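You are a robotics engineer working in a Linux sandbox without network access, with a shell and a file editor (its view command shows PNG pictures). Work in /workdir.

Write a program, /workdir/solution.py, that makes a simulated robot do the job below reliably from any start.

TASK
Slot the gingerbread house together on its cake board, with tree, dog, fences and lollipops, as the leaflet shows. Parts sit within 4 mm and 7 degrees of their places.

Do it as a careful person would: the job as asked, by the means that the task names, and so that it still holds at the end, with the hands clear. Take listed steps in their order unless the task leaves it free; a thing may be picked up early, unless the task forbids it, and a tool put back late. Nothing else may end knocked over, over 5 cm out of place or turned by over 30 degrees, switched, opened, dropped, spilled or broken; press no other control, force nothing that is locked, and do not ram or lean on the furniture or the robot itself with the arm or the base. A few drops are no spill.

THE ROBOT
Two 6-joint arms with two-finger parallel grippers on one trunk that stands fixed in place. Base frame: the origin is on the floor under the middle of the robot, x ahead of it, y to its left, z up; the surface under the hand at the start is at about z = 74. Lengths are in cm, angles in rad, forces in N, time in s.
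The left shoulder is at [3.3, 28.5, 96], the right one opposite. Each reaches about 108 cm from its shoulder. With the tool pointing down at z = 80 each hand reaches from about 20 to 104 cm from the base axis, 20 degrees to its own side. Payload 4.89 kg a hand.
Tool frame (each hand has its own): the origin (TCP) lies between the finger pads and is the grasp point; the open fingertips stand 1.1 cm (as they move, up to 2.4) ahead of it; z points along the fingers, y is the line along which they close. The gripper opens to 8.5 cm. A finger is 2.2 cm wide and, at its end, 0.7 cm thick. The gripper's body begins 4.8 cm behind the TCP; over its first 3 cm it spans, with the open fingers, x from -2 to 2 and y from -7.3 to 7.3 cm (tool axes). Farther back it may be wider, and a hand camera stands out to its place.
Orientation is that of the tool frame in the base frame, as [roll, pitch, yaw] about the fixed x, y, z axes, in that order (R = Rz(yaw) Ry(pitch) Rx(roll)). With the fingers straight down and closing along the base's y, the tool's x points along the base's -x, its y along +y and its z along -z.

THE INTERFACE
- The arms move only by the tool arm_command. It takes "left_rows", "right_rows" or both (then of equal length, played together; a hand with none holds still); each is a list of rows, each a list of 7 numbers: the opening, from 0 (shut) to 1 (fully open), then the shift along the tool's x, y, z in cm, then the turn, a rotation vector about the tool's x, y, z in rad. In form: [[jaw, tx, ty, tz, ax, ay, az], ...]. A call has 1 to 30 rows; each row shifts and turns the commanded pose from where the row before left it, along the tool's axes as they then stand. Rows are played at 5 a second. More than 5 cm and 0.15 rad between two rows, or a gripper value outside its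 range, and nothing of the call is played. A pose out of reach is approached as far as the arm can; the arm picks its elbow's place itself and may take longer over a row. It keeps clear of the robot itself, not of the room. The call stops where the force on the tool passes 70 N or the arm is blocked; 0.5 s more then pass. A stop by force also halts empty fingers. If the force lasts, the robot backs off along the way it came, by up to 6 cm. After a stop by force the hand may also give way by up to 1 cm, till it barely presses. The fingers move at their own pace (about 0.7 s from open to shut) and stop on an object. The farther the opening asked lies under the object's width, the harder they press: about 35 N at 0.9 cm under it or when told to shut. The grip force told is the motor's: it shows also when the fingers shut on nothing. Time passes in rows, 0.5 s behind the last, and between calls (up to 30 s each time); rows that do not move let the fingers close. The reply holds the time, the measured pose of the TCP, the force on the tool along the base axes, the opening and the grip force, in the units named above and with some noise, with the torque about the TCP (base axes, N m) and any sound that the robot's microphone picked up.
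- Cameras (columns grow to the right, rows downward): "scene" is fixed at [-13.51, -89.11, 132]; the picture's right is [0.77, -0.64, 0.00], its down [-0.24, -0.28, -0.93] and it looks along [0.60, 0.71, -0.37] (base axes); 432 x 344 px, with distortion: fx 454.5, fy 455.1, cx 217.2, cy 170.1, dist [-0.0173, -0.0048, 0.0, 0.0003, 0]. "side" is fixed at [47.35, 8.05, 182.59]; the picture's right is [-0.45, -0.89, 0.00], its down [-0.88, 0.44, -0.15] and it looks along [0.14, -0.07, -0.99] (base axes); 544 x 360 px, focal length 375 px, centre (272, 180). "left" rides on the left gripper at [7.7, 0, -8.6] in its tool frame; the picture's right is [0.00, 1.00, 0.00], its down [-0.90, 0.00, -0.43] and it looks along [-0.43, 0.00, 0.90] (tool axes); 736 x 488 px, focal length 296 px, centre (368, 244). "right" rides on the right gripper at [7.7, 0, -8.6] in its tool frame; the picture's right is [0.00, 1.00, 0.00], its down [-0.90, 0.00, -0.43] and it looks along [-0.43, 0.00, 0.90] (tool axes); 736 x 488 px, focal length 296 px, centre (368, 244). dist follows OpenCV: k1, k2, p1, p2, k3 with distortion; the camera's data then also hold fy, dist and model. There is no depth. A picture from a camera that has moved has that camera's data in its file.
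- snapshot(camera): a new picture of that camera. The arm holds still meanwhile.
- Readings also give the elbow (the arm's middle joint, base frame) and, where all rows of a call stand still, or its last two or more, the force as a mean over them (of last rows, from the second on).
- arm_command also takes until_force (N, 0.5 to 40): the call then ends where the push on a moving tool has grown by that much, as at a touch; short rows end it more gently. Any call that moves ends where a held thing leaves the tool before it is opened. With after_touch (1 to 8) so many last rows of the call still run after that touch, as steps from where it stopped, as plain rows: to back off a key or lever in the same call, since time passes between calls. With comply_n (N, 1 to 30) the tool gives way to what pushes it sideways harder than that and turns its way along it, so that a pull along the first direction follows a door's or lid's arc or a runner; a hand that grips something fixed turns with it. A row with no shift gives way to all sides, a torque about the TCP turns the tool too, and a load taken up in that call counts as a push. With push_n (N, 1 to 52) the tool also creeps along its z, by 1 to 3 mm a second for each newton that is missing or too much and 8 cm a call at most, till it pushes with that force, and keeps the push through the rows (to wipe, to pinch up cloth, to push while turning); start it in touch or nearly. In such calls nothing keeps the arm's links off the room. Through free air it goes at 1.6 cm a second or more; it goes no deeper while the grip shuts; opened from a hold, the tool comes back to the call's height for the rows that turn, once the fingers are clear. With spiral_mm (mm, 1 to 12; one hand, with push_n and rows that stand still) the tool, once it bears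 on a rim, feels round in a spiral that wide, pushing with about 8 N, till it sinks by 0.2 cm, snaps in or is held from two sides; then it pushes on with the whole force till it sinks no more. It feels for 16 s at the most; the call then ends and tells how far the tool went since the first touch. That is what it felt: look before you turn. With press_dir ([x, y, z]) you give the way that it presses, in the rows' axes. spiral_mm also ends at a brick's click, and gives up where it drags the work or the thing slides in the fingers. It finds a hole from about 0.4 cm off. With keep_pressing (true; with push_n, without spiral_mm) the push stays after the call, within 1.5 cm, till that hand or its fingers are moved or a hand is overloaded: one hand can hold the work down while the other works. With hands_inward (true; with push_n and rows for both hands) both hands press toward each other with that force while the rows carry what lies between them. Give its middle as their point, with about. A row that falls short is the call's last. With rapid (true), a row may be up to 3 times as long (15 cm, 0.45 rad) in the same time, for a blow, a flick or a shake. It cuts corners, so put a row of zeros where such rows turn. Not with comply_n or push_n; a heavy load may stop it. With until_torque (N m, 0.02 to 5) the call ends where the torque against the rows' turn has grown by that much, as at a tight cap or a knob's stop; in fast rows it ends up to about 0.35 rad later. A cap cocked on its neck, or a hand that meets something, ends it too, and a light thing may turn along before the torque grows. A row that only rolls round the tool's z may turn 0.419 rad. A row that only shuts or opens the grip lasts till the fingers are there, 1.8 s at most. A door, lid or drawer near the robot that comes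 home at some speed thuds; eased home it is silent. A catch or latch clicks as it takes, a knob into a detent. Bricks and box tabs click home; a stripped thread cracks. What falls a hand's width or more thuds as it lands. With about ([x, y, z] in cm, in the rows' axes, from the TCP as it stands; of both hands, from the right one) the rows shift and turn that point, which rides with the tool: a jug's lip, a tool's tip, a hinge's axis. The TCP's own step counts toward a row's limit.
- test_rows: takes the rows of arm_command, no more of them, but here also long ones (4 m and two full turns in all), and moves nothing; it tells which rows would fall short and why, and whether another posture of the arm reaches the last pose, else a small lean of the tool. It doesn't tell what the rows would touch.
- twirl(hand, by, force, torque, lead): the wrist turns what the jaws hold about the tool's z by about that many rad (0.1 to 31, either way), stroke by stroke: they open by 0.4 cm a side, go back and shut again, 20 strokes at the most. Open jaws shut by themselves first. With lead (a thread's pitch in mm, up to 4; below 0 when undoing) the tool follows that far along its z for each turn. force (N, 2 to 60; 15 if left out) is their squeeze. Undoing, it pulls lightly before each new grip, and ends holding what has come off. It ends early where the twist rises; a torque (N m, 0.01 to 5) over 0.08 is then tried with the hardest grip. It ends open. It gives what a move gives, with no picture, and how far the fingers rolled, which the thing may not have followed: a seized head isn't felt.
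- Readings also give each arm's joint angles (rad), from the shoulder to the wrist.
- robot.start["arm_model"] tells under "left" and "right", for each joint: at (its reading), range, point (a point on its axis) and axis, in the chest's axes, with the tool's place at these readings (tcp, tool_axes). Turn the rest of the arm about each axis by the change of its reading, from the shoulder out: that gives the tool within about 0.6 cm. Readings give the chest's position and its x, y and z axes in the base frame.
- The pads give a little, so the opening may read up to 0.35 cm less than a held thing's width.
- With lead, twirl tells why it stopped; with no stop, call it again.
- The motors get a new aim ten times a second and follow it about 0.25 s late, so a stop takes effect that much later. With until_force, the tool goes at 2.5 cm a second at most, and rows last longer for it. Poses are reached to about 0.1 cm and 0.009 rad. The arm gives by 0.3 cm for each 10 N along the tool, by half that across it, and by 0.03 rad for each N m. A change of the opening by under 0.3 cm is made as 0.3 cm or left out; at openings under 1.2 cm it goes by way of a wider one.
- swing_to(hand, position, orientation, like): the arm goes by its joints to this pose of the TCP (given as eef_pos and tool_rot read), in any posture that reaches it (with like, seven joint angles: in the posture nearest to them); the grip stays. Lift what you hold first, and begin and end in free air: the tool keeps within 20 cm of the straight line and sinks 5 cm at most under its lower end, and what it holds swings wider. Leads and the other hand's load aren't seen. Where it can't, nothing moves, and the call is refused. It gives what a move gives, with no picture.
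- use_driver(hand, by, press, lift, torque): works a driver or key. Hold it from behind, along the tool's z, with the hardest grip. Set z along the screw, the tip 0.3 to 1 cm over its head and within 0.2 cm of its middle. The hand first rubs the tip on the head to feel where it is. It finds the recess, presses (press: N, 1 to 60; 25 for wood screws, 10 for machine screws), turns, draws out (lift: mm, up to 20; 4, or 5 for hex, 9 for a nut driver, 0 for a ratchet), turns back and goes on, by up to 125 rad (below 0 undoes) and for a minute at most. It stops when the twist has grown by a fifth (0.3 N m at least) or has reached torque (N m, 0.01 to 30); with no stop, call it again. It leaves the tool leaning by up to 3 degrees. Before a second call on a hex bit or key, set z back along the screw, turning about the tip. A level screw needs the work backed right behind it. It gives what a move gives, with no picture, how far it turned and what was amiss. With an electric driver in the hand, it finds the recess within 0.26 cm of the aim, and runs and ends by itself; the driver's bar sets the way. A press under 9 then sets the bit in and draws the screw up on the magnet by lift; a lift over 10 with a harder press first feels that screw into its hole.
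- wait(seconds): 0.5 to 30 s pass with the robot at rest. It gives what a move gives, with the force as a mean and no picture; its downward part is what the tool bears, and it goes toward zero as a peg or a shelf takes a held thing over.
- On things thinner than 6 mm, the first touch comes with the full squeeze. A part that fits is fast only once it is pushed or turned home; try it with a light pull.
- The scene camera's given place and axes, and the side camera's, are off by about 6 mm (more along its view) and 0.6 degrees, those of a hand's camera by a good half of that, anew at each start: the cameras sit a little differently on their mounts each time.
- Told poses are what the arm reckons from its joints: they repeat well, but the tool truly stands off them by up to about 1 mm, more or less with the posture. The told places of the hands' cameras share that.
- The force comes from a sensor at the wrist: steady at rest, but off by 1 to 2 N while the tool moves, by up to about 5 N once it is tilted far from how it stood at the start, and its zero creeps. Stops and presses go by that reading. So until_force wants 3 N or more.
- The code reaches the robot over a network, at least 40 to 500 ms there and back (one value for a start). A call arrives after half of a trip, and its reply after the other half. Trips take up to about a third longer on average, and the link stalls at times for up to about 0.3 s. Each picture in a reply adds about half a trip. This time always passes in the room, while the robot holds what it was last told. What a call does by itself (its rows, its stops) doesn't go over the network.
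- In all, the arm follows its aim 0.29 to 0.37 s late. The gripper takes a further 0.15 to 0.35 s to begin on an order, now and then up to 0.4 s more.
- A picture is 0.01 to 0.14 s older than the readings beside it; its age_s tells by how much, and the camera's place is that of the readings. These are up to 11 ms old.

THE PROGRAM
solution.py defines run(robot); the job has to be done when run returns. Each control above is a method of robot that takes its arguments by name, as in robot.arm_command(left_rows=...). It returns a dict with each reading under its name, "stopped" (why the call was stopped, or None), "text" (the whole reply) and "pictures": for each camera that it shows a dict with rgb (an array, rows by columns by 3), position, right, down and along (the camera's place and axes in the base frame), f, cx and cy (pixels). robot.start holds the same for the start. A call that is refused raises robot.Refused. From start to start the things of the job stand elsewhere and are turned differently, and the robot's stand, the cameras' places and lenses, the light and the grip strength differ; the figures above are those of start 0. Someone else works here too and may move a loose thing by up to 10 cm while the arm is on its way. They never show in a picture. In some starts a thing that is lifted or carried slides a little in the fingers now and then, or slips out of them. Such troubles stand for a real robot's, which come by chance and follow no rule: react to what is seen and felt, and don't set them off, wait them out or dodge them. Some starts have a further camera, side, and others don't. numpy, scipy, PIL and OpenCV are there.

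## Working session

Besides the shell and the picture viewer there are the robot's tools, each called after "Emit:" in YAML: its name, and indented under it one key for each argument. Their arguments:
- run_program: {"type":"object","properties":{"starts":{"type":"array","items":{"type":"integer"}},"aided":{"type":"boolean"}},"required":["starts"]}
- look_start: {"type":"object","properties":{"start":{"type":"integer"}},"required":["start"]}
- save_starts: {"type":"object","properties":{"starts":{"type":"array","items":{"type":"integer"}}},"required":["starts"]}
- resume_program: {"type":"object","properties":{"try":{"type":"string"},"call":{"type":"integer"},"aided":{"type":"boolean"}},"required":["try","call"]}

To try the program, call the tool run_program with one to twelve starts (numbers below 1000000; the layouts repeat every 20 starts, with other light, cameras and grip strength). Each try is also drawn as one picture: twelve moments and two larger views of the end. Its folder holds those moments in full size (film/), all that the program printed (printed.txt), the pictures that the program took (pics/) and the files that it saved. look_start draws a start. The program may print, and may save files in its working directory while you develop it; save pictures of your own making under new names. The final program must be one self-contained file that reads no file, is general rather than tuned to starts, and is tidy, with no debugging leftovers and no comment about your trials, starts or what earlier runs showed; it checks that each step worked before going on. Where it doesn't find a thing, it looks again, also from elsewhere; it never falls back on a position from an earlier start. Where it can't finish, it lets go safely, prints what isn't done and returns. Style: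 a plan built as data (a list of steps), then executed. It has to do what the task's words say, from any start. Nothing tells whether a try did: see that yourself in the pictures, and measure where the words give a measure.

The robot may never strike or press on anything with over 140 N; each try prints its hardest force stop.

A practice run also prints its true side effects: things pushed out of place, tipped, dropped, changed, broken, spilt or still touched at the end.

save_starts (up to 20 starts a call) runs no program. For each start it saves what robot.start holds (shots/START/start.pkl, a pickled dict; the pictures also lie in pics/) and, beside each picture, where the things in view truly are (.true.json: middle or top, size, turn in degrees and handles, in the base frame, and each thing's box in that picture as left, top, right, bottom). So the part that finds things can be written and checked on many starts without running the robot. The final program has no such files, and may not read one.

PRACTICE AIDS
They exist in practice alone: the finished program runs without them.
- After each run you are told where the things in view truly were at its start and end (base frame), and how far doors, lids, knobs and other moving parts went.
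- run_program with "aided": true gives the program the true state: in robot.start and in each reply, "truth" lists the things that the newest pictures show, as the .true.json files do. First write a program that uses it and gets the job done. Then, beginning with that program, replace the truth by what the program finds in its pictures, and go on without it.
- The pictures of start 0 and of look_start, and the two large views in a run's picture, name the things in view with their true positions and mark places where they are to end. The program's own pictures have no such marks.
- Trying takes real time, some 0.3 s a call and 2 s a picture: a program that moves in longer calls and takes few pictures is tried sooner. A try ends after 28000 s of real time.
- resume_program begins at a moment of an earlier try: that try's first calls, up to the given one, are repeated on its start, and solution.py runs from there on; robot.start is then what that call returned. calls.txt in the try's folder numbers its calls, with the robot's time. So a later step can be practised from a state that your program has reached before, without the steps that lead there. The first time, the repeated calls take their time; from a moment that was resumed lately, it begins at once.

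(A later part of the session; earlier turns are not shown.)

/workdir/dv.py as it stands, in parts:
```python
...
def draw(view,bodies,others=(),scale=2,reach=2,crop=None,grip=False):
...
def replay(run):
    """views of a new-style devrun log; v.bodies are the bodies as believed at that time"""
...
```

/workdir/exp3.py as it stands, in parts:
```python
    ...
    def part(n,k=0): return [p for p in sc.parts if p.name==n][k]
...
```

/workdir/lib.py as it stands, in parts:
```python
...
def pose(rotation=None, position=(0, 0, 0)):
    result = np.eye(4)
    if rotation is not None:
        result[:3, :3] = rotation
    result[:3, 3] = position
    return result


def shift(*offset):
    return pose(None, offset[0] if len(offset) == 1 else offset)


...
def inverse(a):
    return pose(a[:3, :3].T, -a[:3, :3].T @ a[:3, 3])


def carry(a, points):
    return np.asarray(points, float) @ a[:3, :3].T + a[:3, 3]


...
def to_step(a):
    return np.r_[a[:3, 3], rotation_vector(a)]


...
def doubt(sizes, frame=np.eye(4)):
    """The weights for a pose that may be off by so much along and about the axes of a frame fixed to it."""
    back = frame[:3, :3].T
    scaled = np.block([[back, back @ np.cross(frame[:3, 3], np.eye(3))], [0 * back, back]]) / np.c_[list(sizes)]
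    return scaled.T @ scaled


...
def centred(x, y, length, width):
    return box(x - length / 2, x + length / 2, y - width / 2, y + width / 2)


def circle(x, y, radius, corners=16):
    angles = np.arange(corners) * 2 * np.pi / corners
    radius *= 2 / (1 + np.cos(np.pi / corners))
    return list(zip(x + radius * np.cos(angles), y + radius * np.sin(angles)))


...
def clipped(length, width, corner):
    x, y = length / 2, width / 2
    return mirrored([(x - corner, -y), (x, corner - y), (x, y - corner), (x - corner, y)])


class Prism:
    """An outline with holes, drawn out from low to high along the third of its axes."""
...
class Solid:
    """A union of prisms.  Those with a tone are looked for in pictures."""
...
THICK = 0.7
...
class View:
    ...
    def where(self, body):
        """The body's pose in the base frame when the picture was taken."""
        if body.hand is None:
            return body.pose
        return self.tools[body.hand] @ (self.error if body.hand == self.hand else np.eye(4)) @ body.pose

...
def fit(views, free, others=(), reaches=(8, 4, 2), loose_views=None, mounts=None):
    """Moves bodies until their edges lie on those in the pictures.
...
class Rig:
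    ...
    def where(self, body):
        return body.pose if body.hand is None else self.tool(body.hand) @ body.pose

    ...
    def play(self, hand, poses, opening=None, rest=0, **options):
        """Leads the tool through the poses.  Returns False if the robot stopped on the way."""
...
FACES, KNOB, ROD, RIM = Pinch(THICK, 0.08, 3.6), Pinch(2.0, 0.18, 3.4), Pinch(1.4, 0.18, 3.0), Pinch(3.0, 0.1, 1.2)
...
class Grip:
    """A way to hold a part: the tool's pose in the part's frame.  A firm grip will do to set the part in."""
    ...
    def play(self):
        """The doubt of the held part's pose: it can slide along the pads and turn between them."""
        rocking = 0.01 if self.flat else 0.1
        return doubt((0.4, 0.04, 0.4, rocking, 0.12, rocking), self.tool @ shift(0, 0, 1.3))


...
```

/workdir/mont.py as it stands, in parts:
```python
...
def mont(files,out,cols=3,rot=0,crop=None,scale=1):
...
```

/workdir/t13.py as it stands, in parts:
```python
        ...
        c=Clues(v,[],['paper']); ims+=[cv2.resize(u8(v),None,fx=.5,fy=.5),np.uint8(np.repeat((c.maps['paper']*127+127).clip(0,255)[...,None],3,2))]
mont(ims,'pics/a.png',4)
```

```bash
cd /workdir && sed -n '101,144p;189,253p' runs/018_start0/trace.txt | cut -c1-200
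```

```text
[48] carry_out door gable t=124 cpu=58
[48]  locate door gable
[52]   has_moved house rack
[52]    fit [20, 21] house rack 179/186=0.96 [-0.01 -0.04 -0.01][ 0. -0. 0.]
[52]    -> False
[52]   fit [20, 21] house rack 178/185=0.96 [-0.01 -0.04 -0.01][ 0. -0. 0.]
[52]   fit [20, 21] door gable 169/214=0.79 [0.06 0.01 0.01][-0.1 -0.  0.6]
[52]   -> [78.02 37.14 80.97] vs truth [ 0.02 -0.06 -0.13] tilt 0
[52]  stances
[52]   -> l/0:w0.7:0.1+0.0 l/0:w0.7:0.0+0.0
[56]  has_moved door gable
[56]   fit [22] door gable 99/100=0.99 [-0.08 -0.01 0.07][-0.  0.2 -0.1]
[56]   -> False
[56]  grasp door gable left
[62]   -> width 0.68 grip 4.6 [ 0.4 -0.4  0.9]
[63]  stances
[63]   -> l:w0.7:0.0+0.0 l/0:w0.7:0.0+0.0
[63]  set_in door gable
[71]   gauge door gable
[71]    has_moved cake board
[71]     fit [23, 24, 25] cake board 893/895=1.00 [ 0.01 0.03 -0. ][-0. -0. 0.]
[71]     -> False
[71]    fit [23, 24, 25] door gable 387/466=0.83 [-0.03 -0.21 0.02][-1.1 0.3 0.1]
[71]    fit [23, 24, 25] door gable 391/465=0.84 [-0.01 -0.  -0.01][-0. -0. -0.] cake board 918/921=1.00 [ 0.01 0.03 -0. ][ 0. -0. 0.]
[71]    -> vs truth [ 0.03  0.09 -0.1 ] tilt 0
[71]   lower door gable
    -0.03 -0.03  1.54 rot [ 0.03  0.14 -0.  ] F [-0.3 -0.1  0.6] g 4.4
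    -0.06 -0.01  1.56 rot [ 0.03  0.14 -0.  ] F [-0.2  0.1  0.5] g 4.1
     0.02  0.06  1.58 rot [ 0.32 -0.15 -0.  ] F [-0.1  0.   0.6] g 4.2
     0.01 -0.11  1.49 rot [-0.37 -0.15 -0.01] F [-0.2 -0.2  0.4] g 3.5
     0.08 -0.01  1.21 rot [-0.37 -0.15 -0.01] F [ 0.  -0.4  0.7] g 4.4
     0.07 -0.03  0.94 rot [-0.37 -0.15 -0.01] F [ 0.1 -0.1  0.3] g 3.6
     0.05 -0.04  0.62 rot [-0.37 -0.15 -0.01] F [0.  0.1 0.7] g 4.4
     0.05 -0.02  0.33 rot [-0.37 -0.15 -0.01] F [-0.3 -0.5  0.4] g 4.1
     0.03 -0.03  0.07 rot [-0.37 -0.15 -0.01] F [-0.1  0.4  0.1] g 4.0
     0.06 -0.00 -0.01 rot [-0.37 -0.15 -0.01] F [0.9 0.1 5. ] g 4.3
[89]   gauge door gable
[89]    fit [26, 27] door gable 165/196=0.84 [-0.06 -0.07 0.01][-0.3 0.1 0.3]
[89]    -> vs truth [ 0.11  0.1  -0.08] tilt 0
[91]   -> True
[96]  fit [28, 29] cake board 474/476=1.00 [-0.01 0.01 -0. ][-0. -0. -0.]
[96]  is_seated door gable
[96]   fit [28, 29] door gable 251/283=0.89 [-0.03 -0.01 -0.09][ 0.1 -0. -0.2]
[96]   -> True vs truth [ 0.06  0.1  -0.03] tilt 0
[143] carry_out wall t=354 cpu=66
[143]  locate wall
[147]   has_moved house rack
[147]    fit [40, 41] house rack 451/463=0.97 [ 0.  0.03 -0. ][-0. -0. 0.]
[147]    -> False
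[147]   fit [40, 41] house rack 451/463=0.97 [ 0.  0.03 -0. ][-0. -0. 0.]
[147]   fit [40, 41] wall 135/173=0.78 [-0.01 -0.02 -0.06][-0.3 0.9 0.6]
[147]   -> [73.1  38.13 77.78] vs truth [-0.    0.03 -0.22] tilt 0
[147]  stances
[147]   -> l/0:w0.7:0.1+0.0 l/0:w0.7:0.1+0.0
[150]  has_moved wall
[150]   fit [42] wall 74/76=0.97 [0.01 0.08 0.06][ 0.8 -0.1 0. ]
[150]   -> False
[150]  grasp wall left
[152]   -> width 0.68 grip 3.7 [1.  0.1 0.5]
[153]  stances
[153]   -> l:w0.7:0.0+0.0 l/0:w0.7:0.1+0.0
[153]  set_in wall
[162]   gauge wall
[162]    has_moved cake board
[162]     fit [43, 44, 45] cake board 487/490=0.99 [ 0.03 -0.05 0.01][ 0. -0. 0.]
[162]     -> False
[162]    fit [43, 44, 45] wall 276/306=0.90 [ 0.04 -0.07 0.26][-0.7 -0.8 -0.2]
[162]    fit [43, 44, 45] wall 261/304=0.86 [ 0.04 -0.02 -0.02][-0.1 0.1 0. ] cake board 486/492=0.99 [ 0.02 -0.05 -0. ][0. 0. 0.]
[162]    -> vs truth [ 0.04  0.04 -0.01] tilt 1
[162]   lower wall
    -0.05  0.05  8.29 rot [ 0.04 -0.24  0.02] F [ 0.4 -0.2 -0.6] g 3.4
     0.02 -0.01  8.52 rot [-0.25  0.16 -0.09] F [ 0.1 -0.3  0. ] g 3.7
     0.02 -0.01  8.18 rot [-0.25  0.16 -0.09] F [-0.  -0.1  0.2] g 3.6
     0.01 -0.01  7.93 rot [-0.25  0.16 -0.09] F [ 0.1 -0.3  0. ] g 3.8
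     0.02  0.02  7.62 rot [-0.25  0.16 -0.09] F [ 0.2 -0.2  0.3] g 4.0
     0.01 -0.03  7.32 rot [-0.25  0.16 -0.09] F [-0.1 -0.4  0.4] g 3.9
     0.01  0.01  6.99 rot [-0.25  0.16 -0.09] F [ 0.1 -0.3  0.1] g 3.7
    -0.00  0.01  6.67 rot [-0.25  0.16 -0.09] F [ 0.4 -0.2 -0. ] g 4.0
    -0.05  0.07  6.38 rot [-0.25  0.16 -0.09] F [ 0.1 -0.3 -0.1] g 3.4
    -0.04  0.07  6.07 rot [-0.25  0.16 -0.09] F [ 0.1 -0.1  0.2] g 3.7
    -0.04  0.05  5.83 rot [-0.25  0.16 -0.09] F [ 0.3 -0.1  0.1] g 3.7
    -0.03  0.05  5.50 rot [-0.25  0.16 -0.09] F [ 0.1 -0.1  0.4] g 3.4
    -0.04  0.06  5.17 rot [-0.25  0.16 -0.09] F [0.1 0.3 0.3] g 3.6
    -0.06  0.03  4.92 rot [-0.25  0.16 -0.09] F [ 0.2 -0.1  0.3] g 3.5
    -0.03  0.06  4.63 rot [-0.25  0.16 -0.09] F [-0.  -0.2  0.1] g 3.1
    -0.03  0.06  4.31 rot [-0.25  0.16 -0.09] F [ 0.3  0.2 -0.1] g 3.3
    -0.05  0.06  3.97 rot [-0.25  0.16 -0.09] F [ 0.2 -0.1 -0. ] g 3.6
    -0.04  0.05  3.76 rot [-0.25  0.16 -0.09] F [ 0.2 -0.1  0.1] g 3.5
    -0.05  0.06  3.46 rot [-0.25  0.16 -0.09] F [ 0.1 -0.3  0.3] g 3.3
    -0.02  0.06  3.16 rot [-0.25  0.16 -0.09] F [ 0.1 -0.1  0.2] g 3.4
    -0.10  0.15  2.83 rot [-0.25  0.05 -0.09] F [ 0.6 -0.5 -0. ] g 3.7
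    -0.10  0.12  2.51 rot [-0.25  0.16 -0.09] F [ 0.6  0.3 -0.2] g 3.6
    -0.10  0.14  2.20 rot [-0.25  0.16 -0.09] F [ 0.2 -0.1 -0.1] g 4.0
    -0.08  0.15  1.89 rot [-0.25  0.16 -0.09] F [-0.3 -0.6  0.1] g 3.7
    -0.08  0.15  1.58 rot [-0.25  0.05 -0.09] F [ 0.4 -0.1 -0.1] g 4.1
    -0.08  0.13  1.33 rot [-0.25  0.05 -0.09] F [-0.2  0.  -0.5] g 4.1
    -0.05  0.16  1.05 rot [-0.25  0.05 -0.09] F [ 0.2 -0.2 -0.1] g 2.8
    -0.11  0.05  0.75 rot [-0.25  0.05 -0.09] F [ 1.  -0.2  0.3] g 3.3
    -0.14  0.08  0.44 rot [-0.25  0.16 -0.09] F [-0.  -0.1  0.1] g 3.2
    -0.12  0.06  0.13 rot [-0.25  0.16 -0.09] F [-0.  -0.1  0.4] g 3.2
    -0.10  0.09 -0.03 rot [-0.36  0.05 -0.09] F [ 1.7 -0.2  3.9] g 3.3
[198]   gauge wall
[198]    fit [46, 47] wall 58/75=0.77 [0.03 0.04 0.08][ 0.2 0.1 -0. ]
[198]    -> vs truth [-0.01  0.02 -0.05] tilt 0
[200]   -> True
[205]  fit [48, 49] cake board 334/343=0.97 [-0.  0.01 0.01][-0. -0. -0.]
[205]  is_seated wall
[205]   fit [48, 49] wall 151/157=0.96 [-0.1  0.25 -0.07][ 0.9 0. -0. ]
[205]   -> True vs truth [ 0.15  0.12 -0.04] tilt 0
```

```bash
cd /workdir && sed -n '427,530p' runs/018_start0/trace.txt | cut -c1-180
```

```text
[347] carry_out roof panel t=834 cpu=91
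[347]  locate roof panel
[351]   fit [75, 76] roof panel 243/254=0.96 [-0.03 -0.05 -0.06][-0.1 -0.5 0. ]
[351]   fit [75, 76] roof panel 243/254=0.96 [-0.  0.  -0.01][ 0. -0. 0.]
[351]   -> [ 51.84 -26.16  75.29] vs truth [ 0.04  0.04 -0.01] tilt 0
[351]  stances
[351]   -> l/0:w2.0:0.0+0.0 l/35:w2.0:0.6+0.0
[354]  has_moved roof panel
[354]   fit [77] roof panel 97/111=0.87 [-0.13 0.05 -0.07][ 0.1 -2. -0.2]
[354]   -> False
[354]  grasp roof panel left
[356]   -> width 2.01 grip 4.7 [ 0.4 -0.2  0.6]
[357]  stances
[357]   -> l:w2.0:0.0+0.0 l/35:w2.0:0.6+0.0
[357]  set_in roof panel
[368]   gauge roof panel
[368]    has_moved cake board
[368]     fit [78, 79, 80] cake board 529/532=0.99 [-0.02 -0.08 0.01][-0. -0. -0.1]
[368]     -> False
[368]    fit [78, 79, 80] roof panel 98/201=0.49 [-0.01 -0.04 -0.22][ 0.  0.5 -0.6]
[368]    fit [78, 79, 80] roof panel 87/197=0.44 [ 0.  -0.03 0.65][-0.1 0.8 -0.6]
[368]    fit [78, 79, 80] roof panel 110/205=0.54 [-0.09 0.07 -0.95][1.1 0.2 0.7]
[368]    fit [78, 79, 80] roof panel 84/199=0.42 [-0.51 -0.03 -0.44][-0.4 -1.8 -0.2]
[368]    fit [78, 79, 80] roof panel 97/200=0.48 [ 0.87 -0.05 -0.22][ 0.1 0.7 -0.4]
[368]    fit [78, 79, 80] roof panel 84/198=0.42 [-0.4 -0.01 -0.28][ 0. 11.4 -1.9]
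[368]    fit [78, 79, 80] roof panel 90/199=0.45 [-0.2 -0.01 0.51][ 0.1 11.1 -2.1]
[368]    fit [78, 79, 80] roof panel 101/200=0.51 [-0.61 -0.04 -1.07][-0.3 11.9 -1. ]
[368]    fit [78, 79, 80] roof panel 96/201=0.48 [-0.96 -0.02 -0.34][-0.2 10.1 0. ]
[368]    fit [78, 79, 80] roof panel 103/200=0.52 [ 0.39 -0.06 -0.35][ 0.2 12.2 -0.6]
[368]    fit [78, 79, 80] roof panel 87/200=0.43 [ 0.39 -0.06 -0.18][ -0.1 -10.  0.3]
[368]    fit [78, 79, 80] roof panel 84/198=0.42 [ 0.21 -0.05 0.64][-0.5 -9.8 0.4]
[368]    fit [78, 79, 80] roof panel 60/200=0.30 [ 0.38 -0.06 -0.39][-0.9 2.1 0.8]
[368]    fit [78, 79, 80] roof panel 66/198=0.33 [-0.28 0.08 -0.13][ 2.5 -4.4 -4.2]
[368]    fit [78, 79, 80] roof panel 54/197=0.27 [ 0.35 -0.08 -0.15][-1.9 1.3 -2.6]
[368]    fit [78, 79, 80] roof panel 30/199=0.15 [ 0.06 -0.03 -0. ][-0.6 0.6 1.1]
[368]    fit [78, 79, 80] roof panel 67/195=0.34 [-0.72 -0.03 0.58][-0.5 18.9 0.5]
[368]    fit [78, 79, 80] roof panel 47/204=0.23 [-0.92 -0.09 -0.56][-1.4 13.9 1.3]
[368]    fit [78, 79, 80] roof panel 90/207=0.43 [-1.45 -0.02 -0.11][-0.1 23.4 0.4]
[368]    fit [78, 79, 80] roof panel 34/196=0.17 [ 0.23 -0.05 0.29][-1.2 1.5 2.2]
[368]    fit [78, 79, 80] roof panel 53/186=0.28 [ 0.79 -0.05 0.1 ][-0.9 -6.  2.7]
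[368]    fit [78, 79, 80] roof panel 92/192=0.48 [ 0.5 -0.06 0.61][ -0.5 -22.1  1.8]
[368]    fit [78, 79, 80] roof panel 39/195=0.20 [-0.26 -0.12 -0.35][-2.1 -3.4 0.6]
[368]    fit [78, 79, 80] roof panel 56/182=0.31 [ 0.02 -0.04 -0.32][-0.7 -5.8 3. ]
[368]    fit [78, 79, 80] roof panel 46/199=0.23 [ 0.2 -0.06 0.18][ -0.4 -11.6  0.8]
[368]    fit [78, 79, 80] roof panel 116/202=0.57 [ 0.01 0.02 -0.05][-0.2 -0.5 0.1] cake board 530/533=0.99 [-0.01 -0.09 0. ][ 0. -0. -0.1]
[368]    -> vs truth [-0.1  -0.11  0.01] tilt 32
[368]   lower roof panel
     0.32  0.01  1.55 rot [0.22 0.01 0.11] F [-0.5  0.3  0. ] g 3.9
     0.04 -0.00  1.43 rot [-0.34  0.13 -0.31] F [-0.3  0.  -0.1] g 4.0
    -0.02  0.01  1.45 rot [0.28 0.01 0.1 ] F [-0.6 -0.3 -0.1] g 4.3
     0.03 -0.02  1.46 rot [-0.14 -0.39 -0.04] F [-0.   0.4  0.1] g 4.4
     0.04  0.00  1.21 rot [-0.14 -0.39 -0.04] F [-0.1 -0.1  0.4] g 4.3
     0.04 -0.05  0.90 rot [-0.08 -0.39 -0.04] F [0.1 0.3 0.6] g 4.4
     0.00 -0.01  0.60 rot [-0.05 -0.28 -0.08] F [0.4 0.2 1.5] g 4.9
     0.01 -0.06  0.36 rot [-0.05 -0.28 -0.08] F [ 0.8 -0.2  4. ] g 5.8
     0.36  0.04  0.74 rot [-0.11 -0.27 -0.08] F [-0.1  0.3  0.1] g 5.3
     0.14  0.00  0.61 rot [-0.05  0.41  0.02] F [-0.5  0.2  0.3] g 5.5
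     0.19  0.03  0.64 rot [-0.08 -0.28 -0.04] F [-0.1  0.3  0.2] g 4.7
     0.08  0.11  0.65 rot [0.27 0.   0.2 ] F [-0.3  0.1  0. ] g 5.0
     0.05  0.14  0.34 rot [0.16 0.01 0.2 ] F [-0.2 -0.1  0.1] g 4.4
     0.05  0.11  0.11 rot [0.16 0.01 0.2 ] F [ 0.3 -0.6  0.2] g 3.9
     0.02  0.09 -0.14 rot [0.27 0.   0.2 ] F [ 0.3 -0.4  3.6] g 4.8
[394]   gauge roof panel
[394]    fit [81, 82] roof panel 64/116=0.55 [-0.21 -0.07 -0.26][-1.5 -0.  0.3]
[394]    fit [81, 82] roof panel 65/116=0.56 [-0.2 -0.05 0.64][-1.5 -0.  0.3]
[394]    fit [81, 82] roof panel 67/117=0.57 [-0.21 -0.08 -1.15][-1.4 0.  0.2]
[394]    fit [81, 82] roof panel 82/142=0.58 [-0.42 -0.06 -0.26][-1.1 -0.3 -0. ]
[394]    fit [81, 82] roof panel 68/116=0.59 [ 0.69 -0.08 -0.26][-1.5 -0.1 0.3]
[394]    fit [81, 82] roof panel 65/116=0.56 [-0.69 -0.06 -0.15][-1.3 11.9 0.3]
[394]    fit [81, 82] roof panel 64/116=0.55 [-0.5 -0.05 0.73][-1.3 11.8 0.3]
[394]    fit [81, 82] roof panel 58/120=0.48 [-0.57 -0.02 -0.92][-0.1 9.4 1.7]
[394]    fit [81, 82] roof panel 75/138=0.54 [-0.89 -0.06 -0.1 ][-0.8 11.7 -0.1]
[394]    fit [81, 82] roof panel 69/116=0.59 [ 0.18 -0.07 -0.34][-1.3 11.8 0.3]
[394]    fit [81, 82] roof panel 67/116=0.58 [ 0.29 -0.07 -0.27][ -1.6 -11.9  0.3]
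[394]    fit [81, 82] roof panel 65/116=0.56 [ 0.11 -0.06 0.61][ -1.7 -12.  0.3]
[394]    fit [81, 82] roof panel 32/138=0.23 [ 0.37 -0.05 -0.32][-0.9 2.6 0.2]
[394]    fit [81, 82] roof panel 75/149=0.50 [ 1.08 -0.07 -0.2 ][-2. -4.8 -3.9]
[394]    fit [81, 82] roof panel 52/124=0.42 [-0.26 -0.07 -0.38][ -2. -11.8  0.1]
[394]    fit [81, 82] roof panel 41/117=0.35 [-1.07 -0.07 -0.18][-1.7 15.7 1. ]
[394]    fit [81, 82] roof panel 69/116=0.59 [-0.82 -0.04 0.91][-1.1 25.7 0.3]
[394]    fit [81, 82] roof panel 21/120=0.17 [-0.37 -0.05 -0.62][-1.  3.1 1. ]
[394]    fit [81, 82] roof panel 77/138=0.56 [-1.4 -0.05 0.21][-0.7 25.5 -0.2]
[394]    fit [81, 82] roof panel 32/109=0.29 [-0.93 -0.08 -0.35][-2.  7.5 -1.5]
[394]    fit [81, 82] roof panel 30/126=0.24 [ 1.32 -0.09 0.03][-1.1 -5.1 4.9]
[394]    fit [81, 82] roof panel 41/117=0.35 [ 0.76 -0.01 0.41][ 0. -17.3  4.9]
[394]    fit [81, 82] roof panel 29/111=0.26 [-0.52 -0.01 0.16][-0.6 2.3 -0.5]
[394]    fit [81, 82] roof panel 26/127=0.20 [ 0.28 -0.09 -0.32][-1.7 -4.1 5. ]
[394]    fit [81, 82] roof panel 55/125=0.44 [ 0.29 -0.08 -0.42][ -2.1 -25.6  0.2]
[394]    -> vs truth [-0.11 -0.05 -0.63] tilt 35
[395]   TROUBLE the roof panel hasn't gone home
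[395]  recover
[396]  stances
[396]   -> l:w2.0:0.0+0.0 l/34:w2.0:1.1+0.0
[396]  set_in roof panel
[408]   gauge roof panel
[408]    has_moved cake board
[408]     fit [83, 84, 85] cake board 367/375=0.98 [-0.01 0.04 -0. ][ 0. 0. -0.]
[408]     -> False
[408]    fit [83, 84, 85] roof panel 161/231=0.70 [-0.64 0.05 0.22][ 1.3 1.4 -0.3]
[408]    fit [83, 84, 85] roof panel 166/229=0.72 [-0.04 -0.07 -0.19][-1. -0.2 0.6] cake board 370/373=0.99 [ 0.06 -0.02 -0.12][ 0. 0. -0.]
[408]    -> vs truth [ 0.11  0.   -0.49] tilt 35
[408]   -> False
[408]  stances
[408]   -> l:w2.0:0.0+0.0 l/35:w2.0:1.2+0.0
```

```bash
cd /workdir && cat dv.py mont.py && cat > t17.py <<'EOF'
from dv import *
from mont import mont
V,M=replay('018_start0')
ims=[]
for n in (78,79,80,81):
    v=V[n]
    held=[b for b in v.bodies if b.hand]
    ims.append(draw(v,held,v.bodies,2,3,None))
mont(ims,'pics/a.png',2)
EOF
python3 t17.py
```

```text
import pickle,time,glob,json
from lib import *
from mont import mont
from base import rpy2R
np.set_printoptions(precision=3,suppress=True,linewidth=170)
def campose(c):
    M=np.stack([c['right'],c['down'],c['along']],1); u,_,vt=np.linalg.svd(M); return pose(u@vt,c['position'])
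def old_views(path,mounts=None):
    L=pickle.load(open(path,'rb')); V=[]; mounts=mounts or {}
    for l in L:
        h=l['cam']; tools={k:pose(rpy2R(l['last'][k+'_tool_rot']),l['last'][k+'_eef_pos']) for k in('left','right')}
        l['m']=inverse(tools[h])@campose(l['pic'])
        if h not in mounts: mounts[h]=Mount(l['m']); mounts[h].nom=l['m']
        tools[h]=campose(l['pic'])@inverse(mounts[h].nom)
        v=View(h,l['pic'],tools,{k:l['last'][k+'_grip_width'] for k in tools},mounts[h]); v.tag=l['tag']; v.truth=l['truth']; v.m=l['m']; V.append(v)
    for h in mounts: mounts[h].balance([v.rgb for v in V if v.hand==h][:5])
    return V,mounts
def draw(view,bodies,others=(),scale=2,reach=2,crop=None,grip=False):
    im=cv2.resize(view.rgb.astype(np.uint8),None,fx=scale,fy=scale,interpolation=cv2.INTER_CUBIC)
    allb=list(bodies)+[o for o in others if o not in bodies]; P=[]
    for b in bodies:
        idx=visible_edges(view,b,allb)
        if not len(idx): continue
        px,n,_=edge_pixels(view,b,idx); off,sc=find_edges(view,px,n,b.solid.tones[idx],b.solid.edges[idx,12]>0,reach); P.append(px)
        for p,o,s in zip(px,off,sc):
            c=(0,255,0) if s>.2 and abs(o)<.6 else (255,255,0) if s>.2 and abs(o)<1.2 else (255,0,255)
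            cv2.circle(im,tuple(int(x) for x in ((p+.5)*scale-.5)*16),int(16*max(1,scale/3)),c,-1,cv2.LINE_AA,4)
    if grip:
        for h in view.tools:
            for p in view.project(carry(view.where(Body(None,np.eye(4),hand=h)),gripper(view.openings[h]).outline)):
                if view.framed(p): cv2.circle(im,tuple(int(x) for x in (p+.5)*scale),1,(0,255,255),-1)
    if crop=='auto' and P:
        P=np.vstack(P); a=np.maximum(P.min(0)-15,0)*scale; b=(P.max(0)+15)*scale; im=im[int(a[1]):int(b[1]),int(a[0]):int(b[0])]
    elif crop and crop!='auto': im=im[int(crop[1]*scale):int(crop[3]*scale),int(crop[0]*scale):int(crop[2]*scale)]
    return np.ascontiguousarray(im)
def side_residuals(views,body,others=(),reach=3):
    """median offset in cm of each outline side"""
    out={}
    for v in views:
        idx=visible_edges(v,body,[body]+list(others))
        if not len(idx): continue
        px,n,_=edge_pixels(v,body,idx); off,sc=find_edges(v,px,n,body.solid.tones[idx],body.solid.edges[idx,12]>0,reach)
        E=body.solid.edges[idx]; W=v.where(body)
        gain=((v.project(carry(W,E[:,:3]+.01*E[:,9:12]))-px)*n).sum(1)/.01
        for e,o,s,g in zip(E,off,sc,gain):
            if s>.3 and g>4: out.setdefault((tuple(e[9:12].round(2)),round(float(e[:3]@e[9:12]),2)),[]).append((o/g,*e[:3]))
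    return out
def rect(view,T,ur,vr,s,ax=(0,1)):
    from dev import grid
    u=np.arange(ur[0],ur[1],1/s); v=np.arange(vr[1],vr[0],-1/s)
    P=T[:3,3]+u[None,:,None]*T[:3,ax[0]]+v[:,None,None]*T[:3,ax[1]]
    m=view.project(P).astype(np.float32)
    return grid(cv2.remap(np.float32(view.rgb),m[...,0],m[...,1],cv2.INTER_CUBIC).clip(0,255).astype(np.uint8),ur,vr,s)
def cal0():
    V,M=old_views('runs/007_start0/log.pkl')
    for h in M:
        C=[v for v in V if v.tag=='cal' and v.hand==h]
        B=Body(BOARD,shift(63.7,10.2,76.6)@turn(9*DEG*Z))
        fit(C,{B:[.5,.5,.02,.003,.003,.02]},reaches=(16,16,8,4,2),mounts=[(M[h],[.5]*3+[.01]*3)])
        M[h].margin=.15
        fit(C,{B:[.5,.5,.02,.003,.003,.02]},reaches=(3,2),mounts=[(M[h],[.5]*3+[.01]*3)],loose_views={v:[.03]*3+[.0005]*3 for v in C})
    return V,M,B
def overlay(view,body,T,ur,vr,s,ax=(0,2)):
    im=rect(view,view.where(body)@T,ur,vr,s,ax)
    for p in body.solid.prisms:
        for r in p.rings:
            if abs(p.basis[ax[0],0])+abs(p.basis[ax[1],1])>1.9:
                q=np.c_[(r[:,0]-ur[0])*s,(vr[1]-r[:,1])*s]
                cv2.polylines(im,[(q*16).astype(np.int32)],True,(255,255,255),1,cv2.LINE_AA,4)
    return im
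def logs(run):
    """views of a devrun log, with nominal mounts in .nominal and logged mounts applied"""
    L=pickle.load(open(glob.glob(f'/workdir/runs/{run}')[0]+'/log.pkl','rb')); V=[]; M={}
    for l in L:
        h=l['hand']
        if h not in M: M[h]=Mount(l['mount'].copy()); M[h].nom=l['mount'].copy()
        im=cv2.imdecode(l['rgb'],cv2.IMREAD_COLOR)
        v=View(h,dict(rgb=im,f=l['f'],cx=368,cy=244),l['tools'],l['openings'],M[h]); v.log=l; v.number=len(V); V.append(v)
    for h in M: M[h].balance([v.rgb for v in V if v.hand==h][:3])
    return V,M
def u8(v): return v.rgb.astype(np.uint8)
RED,YELLOW=lollipop('red'),lollipop('yellow')
def truth_bodies(T):
    """upright parts, board, roofs and racks from truth"""
    out={}; P=lambda t,z: shift(*t['centre'][:2],z)@turn(t['yaw']*DEG*Z)
    for t in T:
        n=t['name']; k=n
        while k in out: k+="'"
        if n=='cake board': out[k]=Body(BOARD,P(t,76.6),k)
        elif 'gable' in n: out[k]=Body(GABLE,P(t,74.5),k)
        elif 'wall' in n: out[k]=Body(WALL,P(t,74.5),k)
        elif 'roof' in n: out[k]=Body(ROOF,P(t,74),k)
        elif 'forked' in n: out[k]=Body(FORKED_HALF,P(t,74.5),k)
        elif 'pointed' in n: out[k]=Body(POINTED_HALF,P(t,74.5),k)
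        elif 'dog' in n: out[k]=Body(DOG,P(t,74.5)@shift(.2,0,0),k)
        elif 'fence' in n: out[k]=Body(FENCE,P(t,74.5),k)
        elif n=='leaflet': out[k]=Body(LEAFLET,P(t,74)@turn(np.pi/2*Z)@shift(-9.65,0,0),k)
    out['house rack']=Body(HOUSE_RACK,out['door gable'].pose@shift(0,-2.5,1.5),'house rack')
    out['garden rack']=Body(GARDEN_RACK,out['gingerbread dog'].pose@shift(0,0,1.5),'garden rack')
    return out
def calibrated(run):
    V,M=logs(run); T=list(V[0].log['truth'])+[t for t in V[-1].log['truth'] if t['name']=='leaflet']
    B=truth_bodies(T); b=B['cake board']; C=V[:-1]
    d=doubt([.5,.5,.05,.003,.003,.02]); mm={M[h]:doubt([.5]*3+[.01]*3) for h in M}
    fit(C,{b:d},B.values(),(16,16,8,4,2),mounts=mm)
    for h in M: M[h].margin=.15
    return V,M,B,T
def replay(run):
    """views of a new-style devrun log; v.bodies are the bodies as believed at that time"""
    from PIL import Image
    d=glob.glob(f'/workdir/runs/{run}')[0]; L=pickle.load(open(d+'/log.pkl','rb')); M={}
    racks,parts=new_kit(); solids=[BOARD,LEAFLET]+[b.solid for b in racks+parts]
    files=sorted([f for f in glob.glob(d+'/pics/*.png') if 'scene' not in f and 'side' not in f],key=lambda f:(int(f.split('/')[-1].split('_')[0]),f))
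    for l in L: M[l['hand']]=Mount(l['mount'].copy(),.15,l['gains']); M[l['hand']].nom=l['nominal']
    class Lazy:
        def __len__(s): return len(L)
        def __getitem__(s,k):
            if not isinstance(k,int): return [s[i] for i in (range(len(L))[k] if isinstance(k,slice) else k)]
            l=L[k]; h=l['hand']; assert h in files[k]
            v=View(h,dict(rgb=np.array(Image.open(files[k]).convert('RGB')),f=l['f'],cx=368,cy=244),l['tools'],l['openings'],M[h]); v.log=l; v.number=k
            v.all={i:Body(solids[i],p,n,hd) for i,n,p,hd,known in l['bodies']}; v.bodies=[v.all[i] for i,n,p,hd,known in l['bodies'] if known]
            return v
    return Lazy(),M
import sys
from PIL import Image
def mont(files,out,cols=3,rot=0,crop=None,scale=1):
    ims=[Image.open(f).convert('RGB') if isinstance(f,str) else Image.fromarray(f) for f in files]
    if rot: ims=[i.rotate(rot) for i in ims]
    if crop: ims=[i.crop(crop) for i in ims]
    if scale!=1: ims=[i.resize((int(i.width*scale),int(i.height*scale)),Image.LANCZOS) for i in ims]
    w=max(i.width for i in ims); h=max(i.height for i in ims)
    W=Image.new('RGB',(w*min(cols,len(ims)),h*((len(ims)+cols-1)//cols)))
    for k,i in enumerate(ims): W.paste(i,((k%cols)*w,(k//cols)*h))
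    W.save(out)
```

```bash
cd /workdir && cat > t17.py <<'EOF'
from dv import *
from mont import mont
V,M=replay('018_start0')
ims=[]
for n in (78,79,80,81):
    v=V[n]
    held=[b for b in v.bodies if b.hand]
    im=draw(v,held,v.bodies,2,3,'auto'); s=600/max(im.shape[:2]); ims.append(cv2.resize(im,None,fx=s,fy=s,interpolation=cv2.INTER_AREA))
mont(ims,'pics/a.png',2)
EOF
python3 t17.py
```

```text
(no output)
```

View /workdir/pics/a.png

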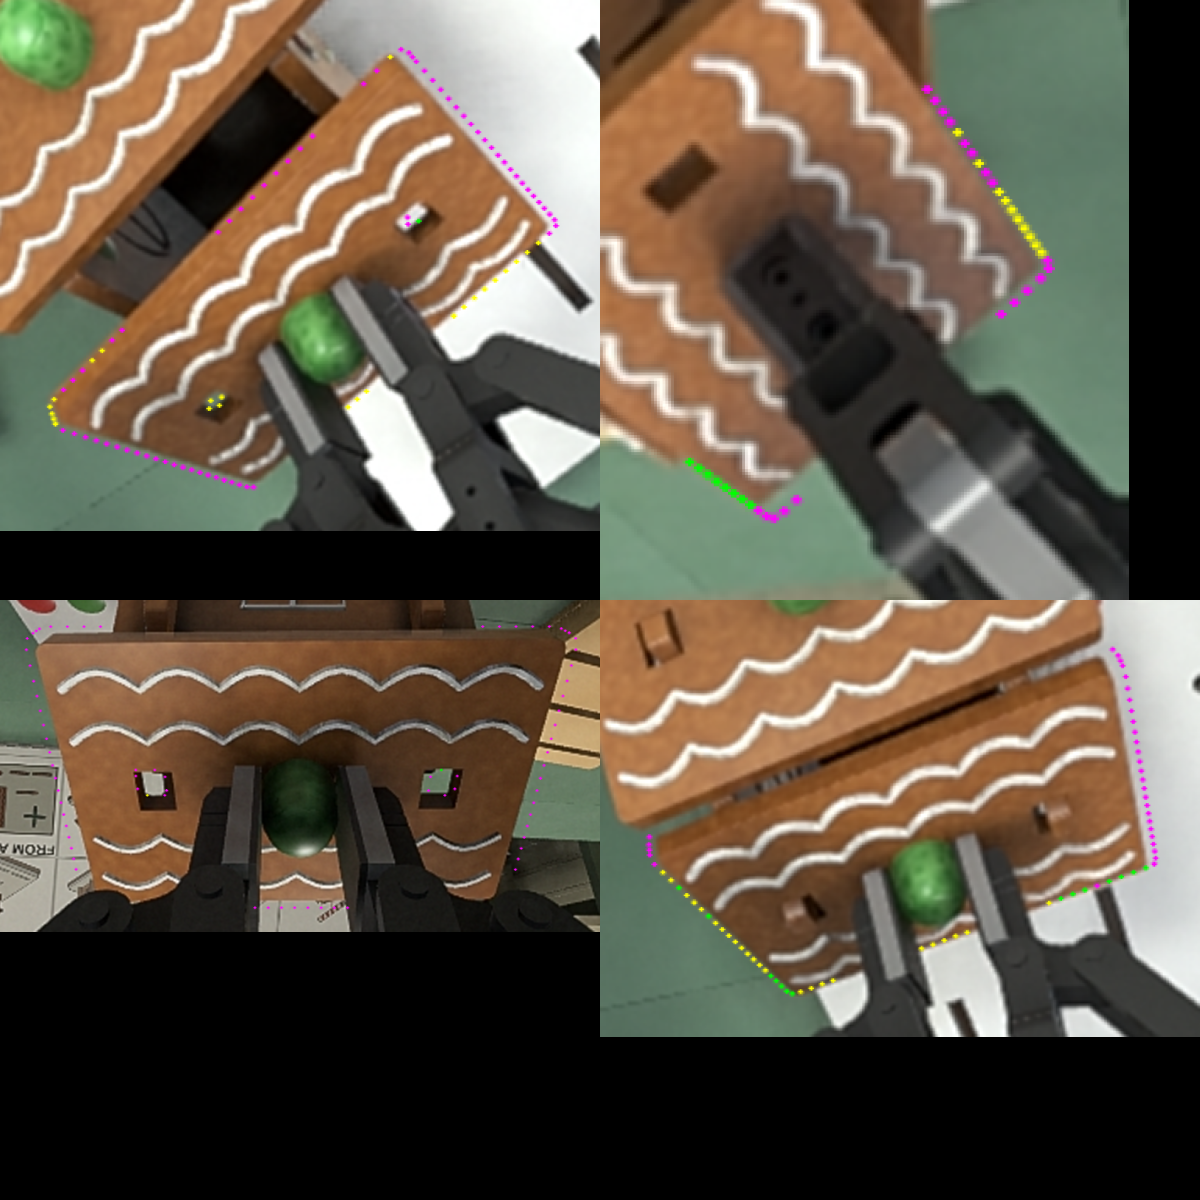

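```bash
cd /workdir && cat > t17.py <<'EOF'
from dv import *
from mont import mont
V,M=replay('018_start0')
vs=V[[78,79,80]]
v=vs[2]; B=v.bodies; part=[b for b in B if b.hand][0]
p0=part.pose.copy()
print(p0)
g=Grip(inverse(p0),KNOB,0,False,True)
for dz in (0,.3,.6):
    part.pose=shift(0,0,dz)@p0
    m=fit(vs,{part:g.play()},B,(12,8,4,2))[part]
    s=to_step(inverse(p0)@part.pose); print(dz,m,s[:3],np.degrees(s[3:]))
    for w in vs:
        q=part.pose; print('   ',fit([w],{part:doubt([1e-4]*6)},B,(2,))[part]); part.pose=q
t=[t for t in v.log['truth'] if 'roof' in t['name']]; print(t)
print(carry(v.where(part),part.solid.middle), part.solid.middle)
ims=[]
for w in vs:
    im=draw(w,[part],B,2,3,'auto'); s=600/max(im.shape[:2]); ims.append(cv2.resize(im,None,fx=s,fy=s,interpolation=cv2.INTER_AREA))
mont(ims,'pics/a.png',3)
EOF
python3 t17.py
```

```text
[[ 1.     0.     0.     0.   ]
 [ 0.    -1.     0.     0.   ]
 [ 0.     0.    -1.     3.301]
 [ 0.     0.     0.     1.   ]]
0 Match(expected=200, found=105) [-0.042 -0.05  -0.231] [ 0.307  0.455 -0.568]
    Match(expected=92, found=40)
    Match(expected=36, found=32)
    Match(expected=72, found=10)
0.3 Match(expected=200, found=107) [-0.043 -0.05  -0.232] [ 0.337  0.497 -0.561]
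    Match(expected=92, found=39)
    Match(expected=36, found=32)
    Match(expected=72, found=10)
0.6 Match(expected=200, found=104) [-0.044 -0.055 -0.241] [ 0.323  0.426 -0.521]
    Match(expected=92, found=39)
    Match(expected=36, found=32)
    Match(expected=71, found=11)
[{'name': 'roof panel', 'centre': [73.5, 14.6, 86.9], 'size': [8.6, 12.8, 2.6], 'yaw': 9.0, 'tilt': 35, 'foot_top_z': [83.4, 90.4]}, {'name': 'roof panel', 'centre': [63.6, 13.1, 88.6], 'size': [8.6, 12.8, 2.6], 'yaw': -170.0, 'tilt': 32, 'foot_top_z': [85.2, 92.1]}]
[63.472 13.093 88.489] [0.  0.  1.3]
```

View /workdir/pics/a.png

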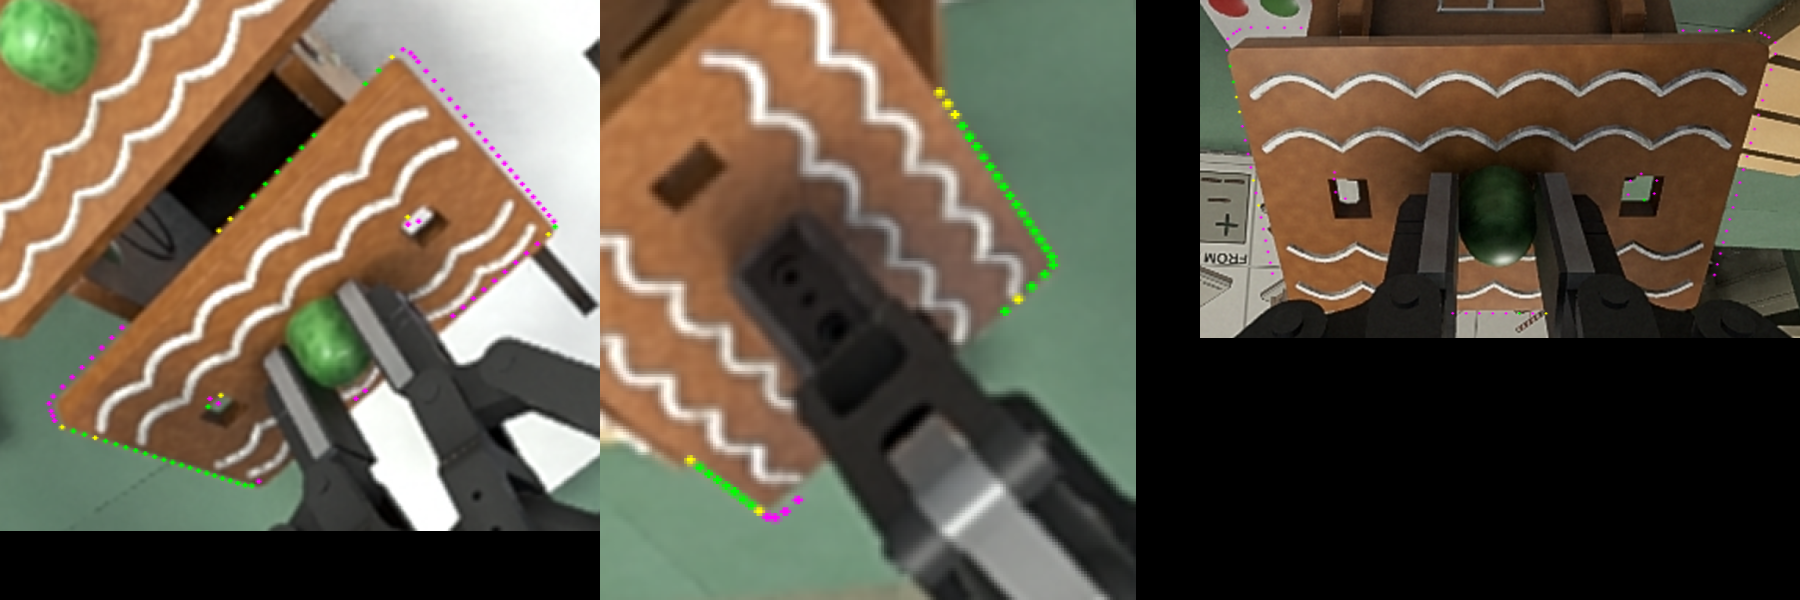

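```bash
cd /workdir && sed -n '319,426p' runs/018_start0/trace.txt | grep -v "fit.*roof panel .*=0.[0-4]" | cut -c1-170 | head -70; cat > t17.py <<'EOF'
from dv import *
from mont import mont
V,M=replay('018_start0')
def roof(sx,sy):
    S=np.array([sx,sy])
    return Solid([Prism([np.array(r)*S for r in [clipped(8.6, 12.8, 0.15), centred(0, 4, 1.3, 1.0), centred(0, -4, 1.3, 1.0)]],0, THICK, "biscuit"),
              Prism([circle(0, 0, 1.0)], THICK, 1.9), Prism([circle(0, 0, 0.7)], 1.9, 2.6)], 0.4)
for ids in ([78,79,80],[83,84,85],[66,67,68]):
  vs=V[ids]
  v=vs[2]; B=v.bodies; part=[b for b in B if b.hand][0]
  p0=part.pose.copy(); print(ids,v.openings,[ (t['centre'],t['tilt']) for t in v.log['truth'] if 'roof' in t['name']])
  g=Grip(inverse(p0),KNOB,0,False,True)
  for sx,sy in ((1,1),(1,.99),(1,.98),(1,.97),(1,.96),(1,.95),(1,.94),(1.01,.96),(1.02,.96),(.99,.96)):
    part.pose=p0.copy(); part.solid=roof(sx,sy)
    m=fit(vs,{part:g.play()},B,(12,8,4,2))[part]
    s=to_step(inverse(p0)@part.pose); print(sx,sy,m,s[:3],np.degrees(s[3:]),carry(v.where(part),part.solid.middle))
EOF
python3 t17.py
```

```text
[282] carry_out roof panel t=664 cpu=79
[282]  locate roof panel
[286]   fit [60, 61] roof panel 247/258=0.96 [-0.04 -0.06 -0.06][ 0. -0.3 -0. ]
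[286]   fit [60, 61] roof panel 246/258=0.95 [-0.01 -0.  -0.01][ 0. -0. 0.]
[286]   -> [50.45 34.93 75.29] vs truth [ 0.05  0.03 -0.01] tilt 0
[286]  stances
[286]   -> l/15:w2.0:0.5+0.0 l/19:w2.0:0.6+0.0
[288]  has_moved roof panel
[288]   fit [62] roof panel 112/116=0.97 [ 0.02 -0.02 -0.02][0. 0. 0.]
[288]   -> False
[288]  grasp roof panel left
[290]   -> width 2.01 grip 5.0 [0.3 0.4 0.5]
[291]  stances
[291]   -> l:w2.0:0.0+0.0 l/19:w2.0:0.6+0.0
[291]  set_in roof panel
[296]   gauge roof panel
[296]    has_moved cake board
[296]     fit [63, 64] cake board 157/157=1.00 [ 0.05 0.02 -0.01][-0. -0. -0.]
[296]     -> False
[296]    -> vs truth [0.2  0.06 0.47] tilt 35
[296]   -> False
[296]  stances
[296]   -> l:w2.0:0.0+0.0 r/55:w0.7:5.4+0.0
[296]  hand_over roof panel
[306]   gauge roof panel
[306]    fit [65, 66, 67] roof panel 165/284=0.58 [-0.07 -0.14 -0.48][-0.  6.9 0.2]
[306]    fit [65, 66, 67] roof panel 165/284=0.58 [-0.2 -0.14 0.41][-0.  6.9 0.2]
[306]    fit [65, 66, 67] roof panel 163/284=0.57 [ 0.06 -0.14 0.31][-0.2 -5.1 0.3]
[306]    -> vs truth [-0.2   0.05 -0.01] tilt 34
[307]   grasp roof panel right
[309]    -> width 0.72 grip 4.0 [-0.5 -2.5  0.7]
[313]  stances
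[313]   -> r:w0.7:0.0+0.0 r/55:w0.7:5.4+0.0
[313]  set_in roof panel
[323]   gauge roof panel
[323]    has_moved cake board
[323]     fit [68, 69, 70] cake board 350/394=0.89 [0.1 0.01 0. ][0. 0.1 0. ]
[323]     -> False
[323]    fit [68, 69, 70] roof panel 153/211=0.73 [-0.01 0.22 -0.01][-0.  0.4 0. ]
[323]    fit [68, 69, 70] roof panel 204/212=0.96 [ 0.03 0.02 -0.01][ 0. -0.2 0.1] cake board 382/407=0.94 [ 0.07 0.01 -0.01][-0. -0.  0.1]
[323]    -> vs truth [ 0.08 -0.01 -0.05] tilt 36
[323]   lower roof panel
    -0.01  0.05  1.33 rot [-0.01 -0.24 -0.31] F [ 0.5 -0.4 -0.2] g 2.8
    -0.07  0.02  1.42 rot [-0.33  0.17 -0.08] F [ 0.5 -0.5  0.1] g 3.3
    -0.05 -0.05  1.43 rot [-0.04  0.05  0.34] F [ 0.2 -0.1  0.3] g 3.1
     0.03  0.01  1.46 rot [ 0.29 -0.29  0.11] F [ 0.4 -0.3  0.1] g 3.1
     0.02  0.02  1.20 rot [ 0.29 -0.29  0.11] F [ 0.3 -0.3  0.2] g 3.1
    -0.00 -0.00  0.92 rot [ 0.29 -0.29  0.11] F [ 0.  -0.7  0.1] g 2.9
     0.05  0.04  0.62 rot [ 0.29 -0.29  0.11] F [ 0.5 -0.3 -0. ] g 2.8
     0.03  0.04  0.33 rot [ 0.29 -0.29  0.11] F [-0.  -0.3 -0.5] g 3.3
     0.08  0.01 -0.08 rot [ 0.29 -0.29  0.11] F [ 0.6 -0.2 -0.2] g 3.4
     0.07  0.00 -0.30 rot [ 0.29 -0.24  0.11] F [ 1.1 -0.1  3.2] g 2.9
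[341]   gauge roof panel
[341]    fit [71, 72] roof panel 81/92=0.88 [ 0.04 0.01 -0.05][-0.1 -0. -0.1]
[341]    -> vs truth [ 0.04 -0.01 -0.14] tilt 35
[343]   -> True
[347]  fit [73, 74] cake board 335/341=0.98 [-0.09 0.06 0.01][0. 0. 0.]
[347]  is_seated roof panel
[347]   fit [73, 74] roof panel 120/121=0.99 [-0.  0.06 -0.13][-0.6 0.2 0.2]
[347]   -> True vs truth [ 0.02  0.1  -0.  ] tilt 35
[78, 79, 80] {'right': 8.51, 'left': 2.18} [([73.5, 14.6, 86.9], 35), ([63.6, 13.1, 88.6], 32)]
1 1 Match(expected=200, found=105) [-0.042 -0.05  -0.231] [ 0.307  0.455 -0.568] [63.466 13.087 88.495]
1 0.99 Match(expected=199, found=123) [-0.074 -0.091 -0.173] [ 0.593 -0.156 -0.007] [63.462 13.134 88.569]
1 0.98 Match(expected=200, found=132) [-0.092 -0.074 -0.144] [ 0.365 -0.722  0.373] [63.474 13.113 88.611]
1 0.97 Match(expected=197, found=151) [-0.095 -0.027 -0.114] [ 0.282 -0.949  0.319] [63.472 13.064 88.64 ]
1 0.96 Match(expected=196, found=168) [-0.111 -0.    -0.033] [-0.043 -0.496  0.48 ] [63.436 13.024 88.709]
1 0.95 Match(expected=196, found=157) [-0.116  0.013  0.015] [-0.171 -0.897  0.171] [63.423 13.006 88.757]
1 0.94 Match(expected=197, found=117) [-0.084  0.017  0.115] [-0.17  -2.447  0.002] [63.37  12.993 88.84 ]
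1.01 0.96 Match(expected=199, found=155) [-0.157 -0.001  0.001] [-0.183  0.049  0.537] [63.444 13.023 88.757]
1.02 0.96 Match(expected=202, found=154) [-0.199  0.018  0.058] [0.014 0.946 0.316] [63.432 13.006 88.815]
0.99 0.96 Match(expected=193, found=168) [-0.072  0.01  -0.079] [-0.277 -1.505  0.389] [63.451 13.01  88.662]
[83, 84, 85] {'right': 8.51, 'left': 2.21} [([73.6, 14.7, 86.9], 35), ([62.8, 12.9, 88.9], 35)]
1 1 Match(expected=231, found=164) [-0.633  0.045  0.211] [ 1.248  1.446 -0.208] [62.815 12.953 88.562]
1 0.99 Match(expected=230, found=166) [-0.594  0.036  0.268] [ 1.005  1.122 -0.129] [62.808 12.948 88.627]
1 0.98 Match(expected=228, found=169) [-0.549  0.032  0.343] [ 0.744  0.834 -0.216] [62.796 12.949 88.711]
1 0.97 Match(expected=225, found=187) [-0.543  0.011  0.367] [ 0.092  0.756 -0.02 ] [62.787 12.941 88.733]
1 0.96 Match(expected=225, found=197) [-0.505 -0.003  0.456] [ 0.471 -0.153  0.114] [62.754 12.913 88.816]
1 0.95 Match(expected=227, found=185) [-0.468 -0.007  0.526] [ 0.998 -0.942 -0.099] [62.732 12.893 88.884]
1 0.94 Match(expected=220, found=159) [-0.44  -0.014  0.588] [ 1.327 -1.47  -0.228] [62.713 12.876 88.944]
1.01 0.96 Match(expected=226, found=189) [-0.534  0.011  0.44 ] [ 0.292 -0.72   0.127] [62.727 12.926 88.779]
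1.02 0.96 Match(expected=225, found=176) [-0.564  0.025  0.421] [ 0.148 -1.293  0.088] [62.701 12.94  88.738]
0.99 0.96 Match(expected=224, found=201) [-0.476 -0.01   0.466] [0.597 0.397 0.09 ] [62.784 12.907 88.848]
[66, 67, 68] {'right': 0.8800000000000001, 'left': 8.47} [([74.8, 14.6, 88.7], 36), ([51.8, -26.2, 75.3], 0)]
1 1 Match(expected=238, found=100) [ 0.058  0.184 -0.041] [ 0.032 -0.765 -0.105] [74.834 14.649 88.648]
1 0.99 Match(expected=291, found=99) [ 0.067  0.139 -0.006] [ 1.215 -0.52  -0.319] [74.83  14.722 88.685]
1 0.98 Match(expected=292, found=84) [0.059 0.087 0.001] [ 2.832 -0.205 -0.62 ] [74.821 14.81  88.688]
1 0.97 Match(expected=288, found=65) [0.059 0.024 0.028] [ 4.303  0.38  -0.792] [74.81  14.905 88.716]
1 0.96 Match(expected=289, found=50) [ 0.045 -0.019  0.05 ] [ 5.223  0.771 -1.144] [74.816 14.971 88.729]
1 0.95 Match(expected=288, found=54) [ 0.073 -0.117  0.077] [ 3.889  1.283 -0.603] [74.789 15.035 88.777]
1 0.94 Match(expected=230, found=67) [ 0.072 -0.199 -0.03 ] [ 0.038 -0.572 -0.114] [74.765 15.026 88.667]
1.01 0.96 Match(expected=284, found=50) [ 0.018 -0.031  0.041] [ 6.389  0.559 -1.079] [74.829 15.012 88.702]
1.02 0.96 Match(expected=278, found=52) [-0.022 -0.03   0.002] [ 7.576 -0.121 -1.259] [74.847 15.041 88.635]
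0.99 0.96 Match(expected=289, found=67) [ 0.1   -0.033  0.097] [ 3.714  1.624 -0.95 ] [74.786 14.946 88.813]
```

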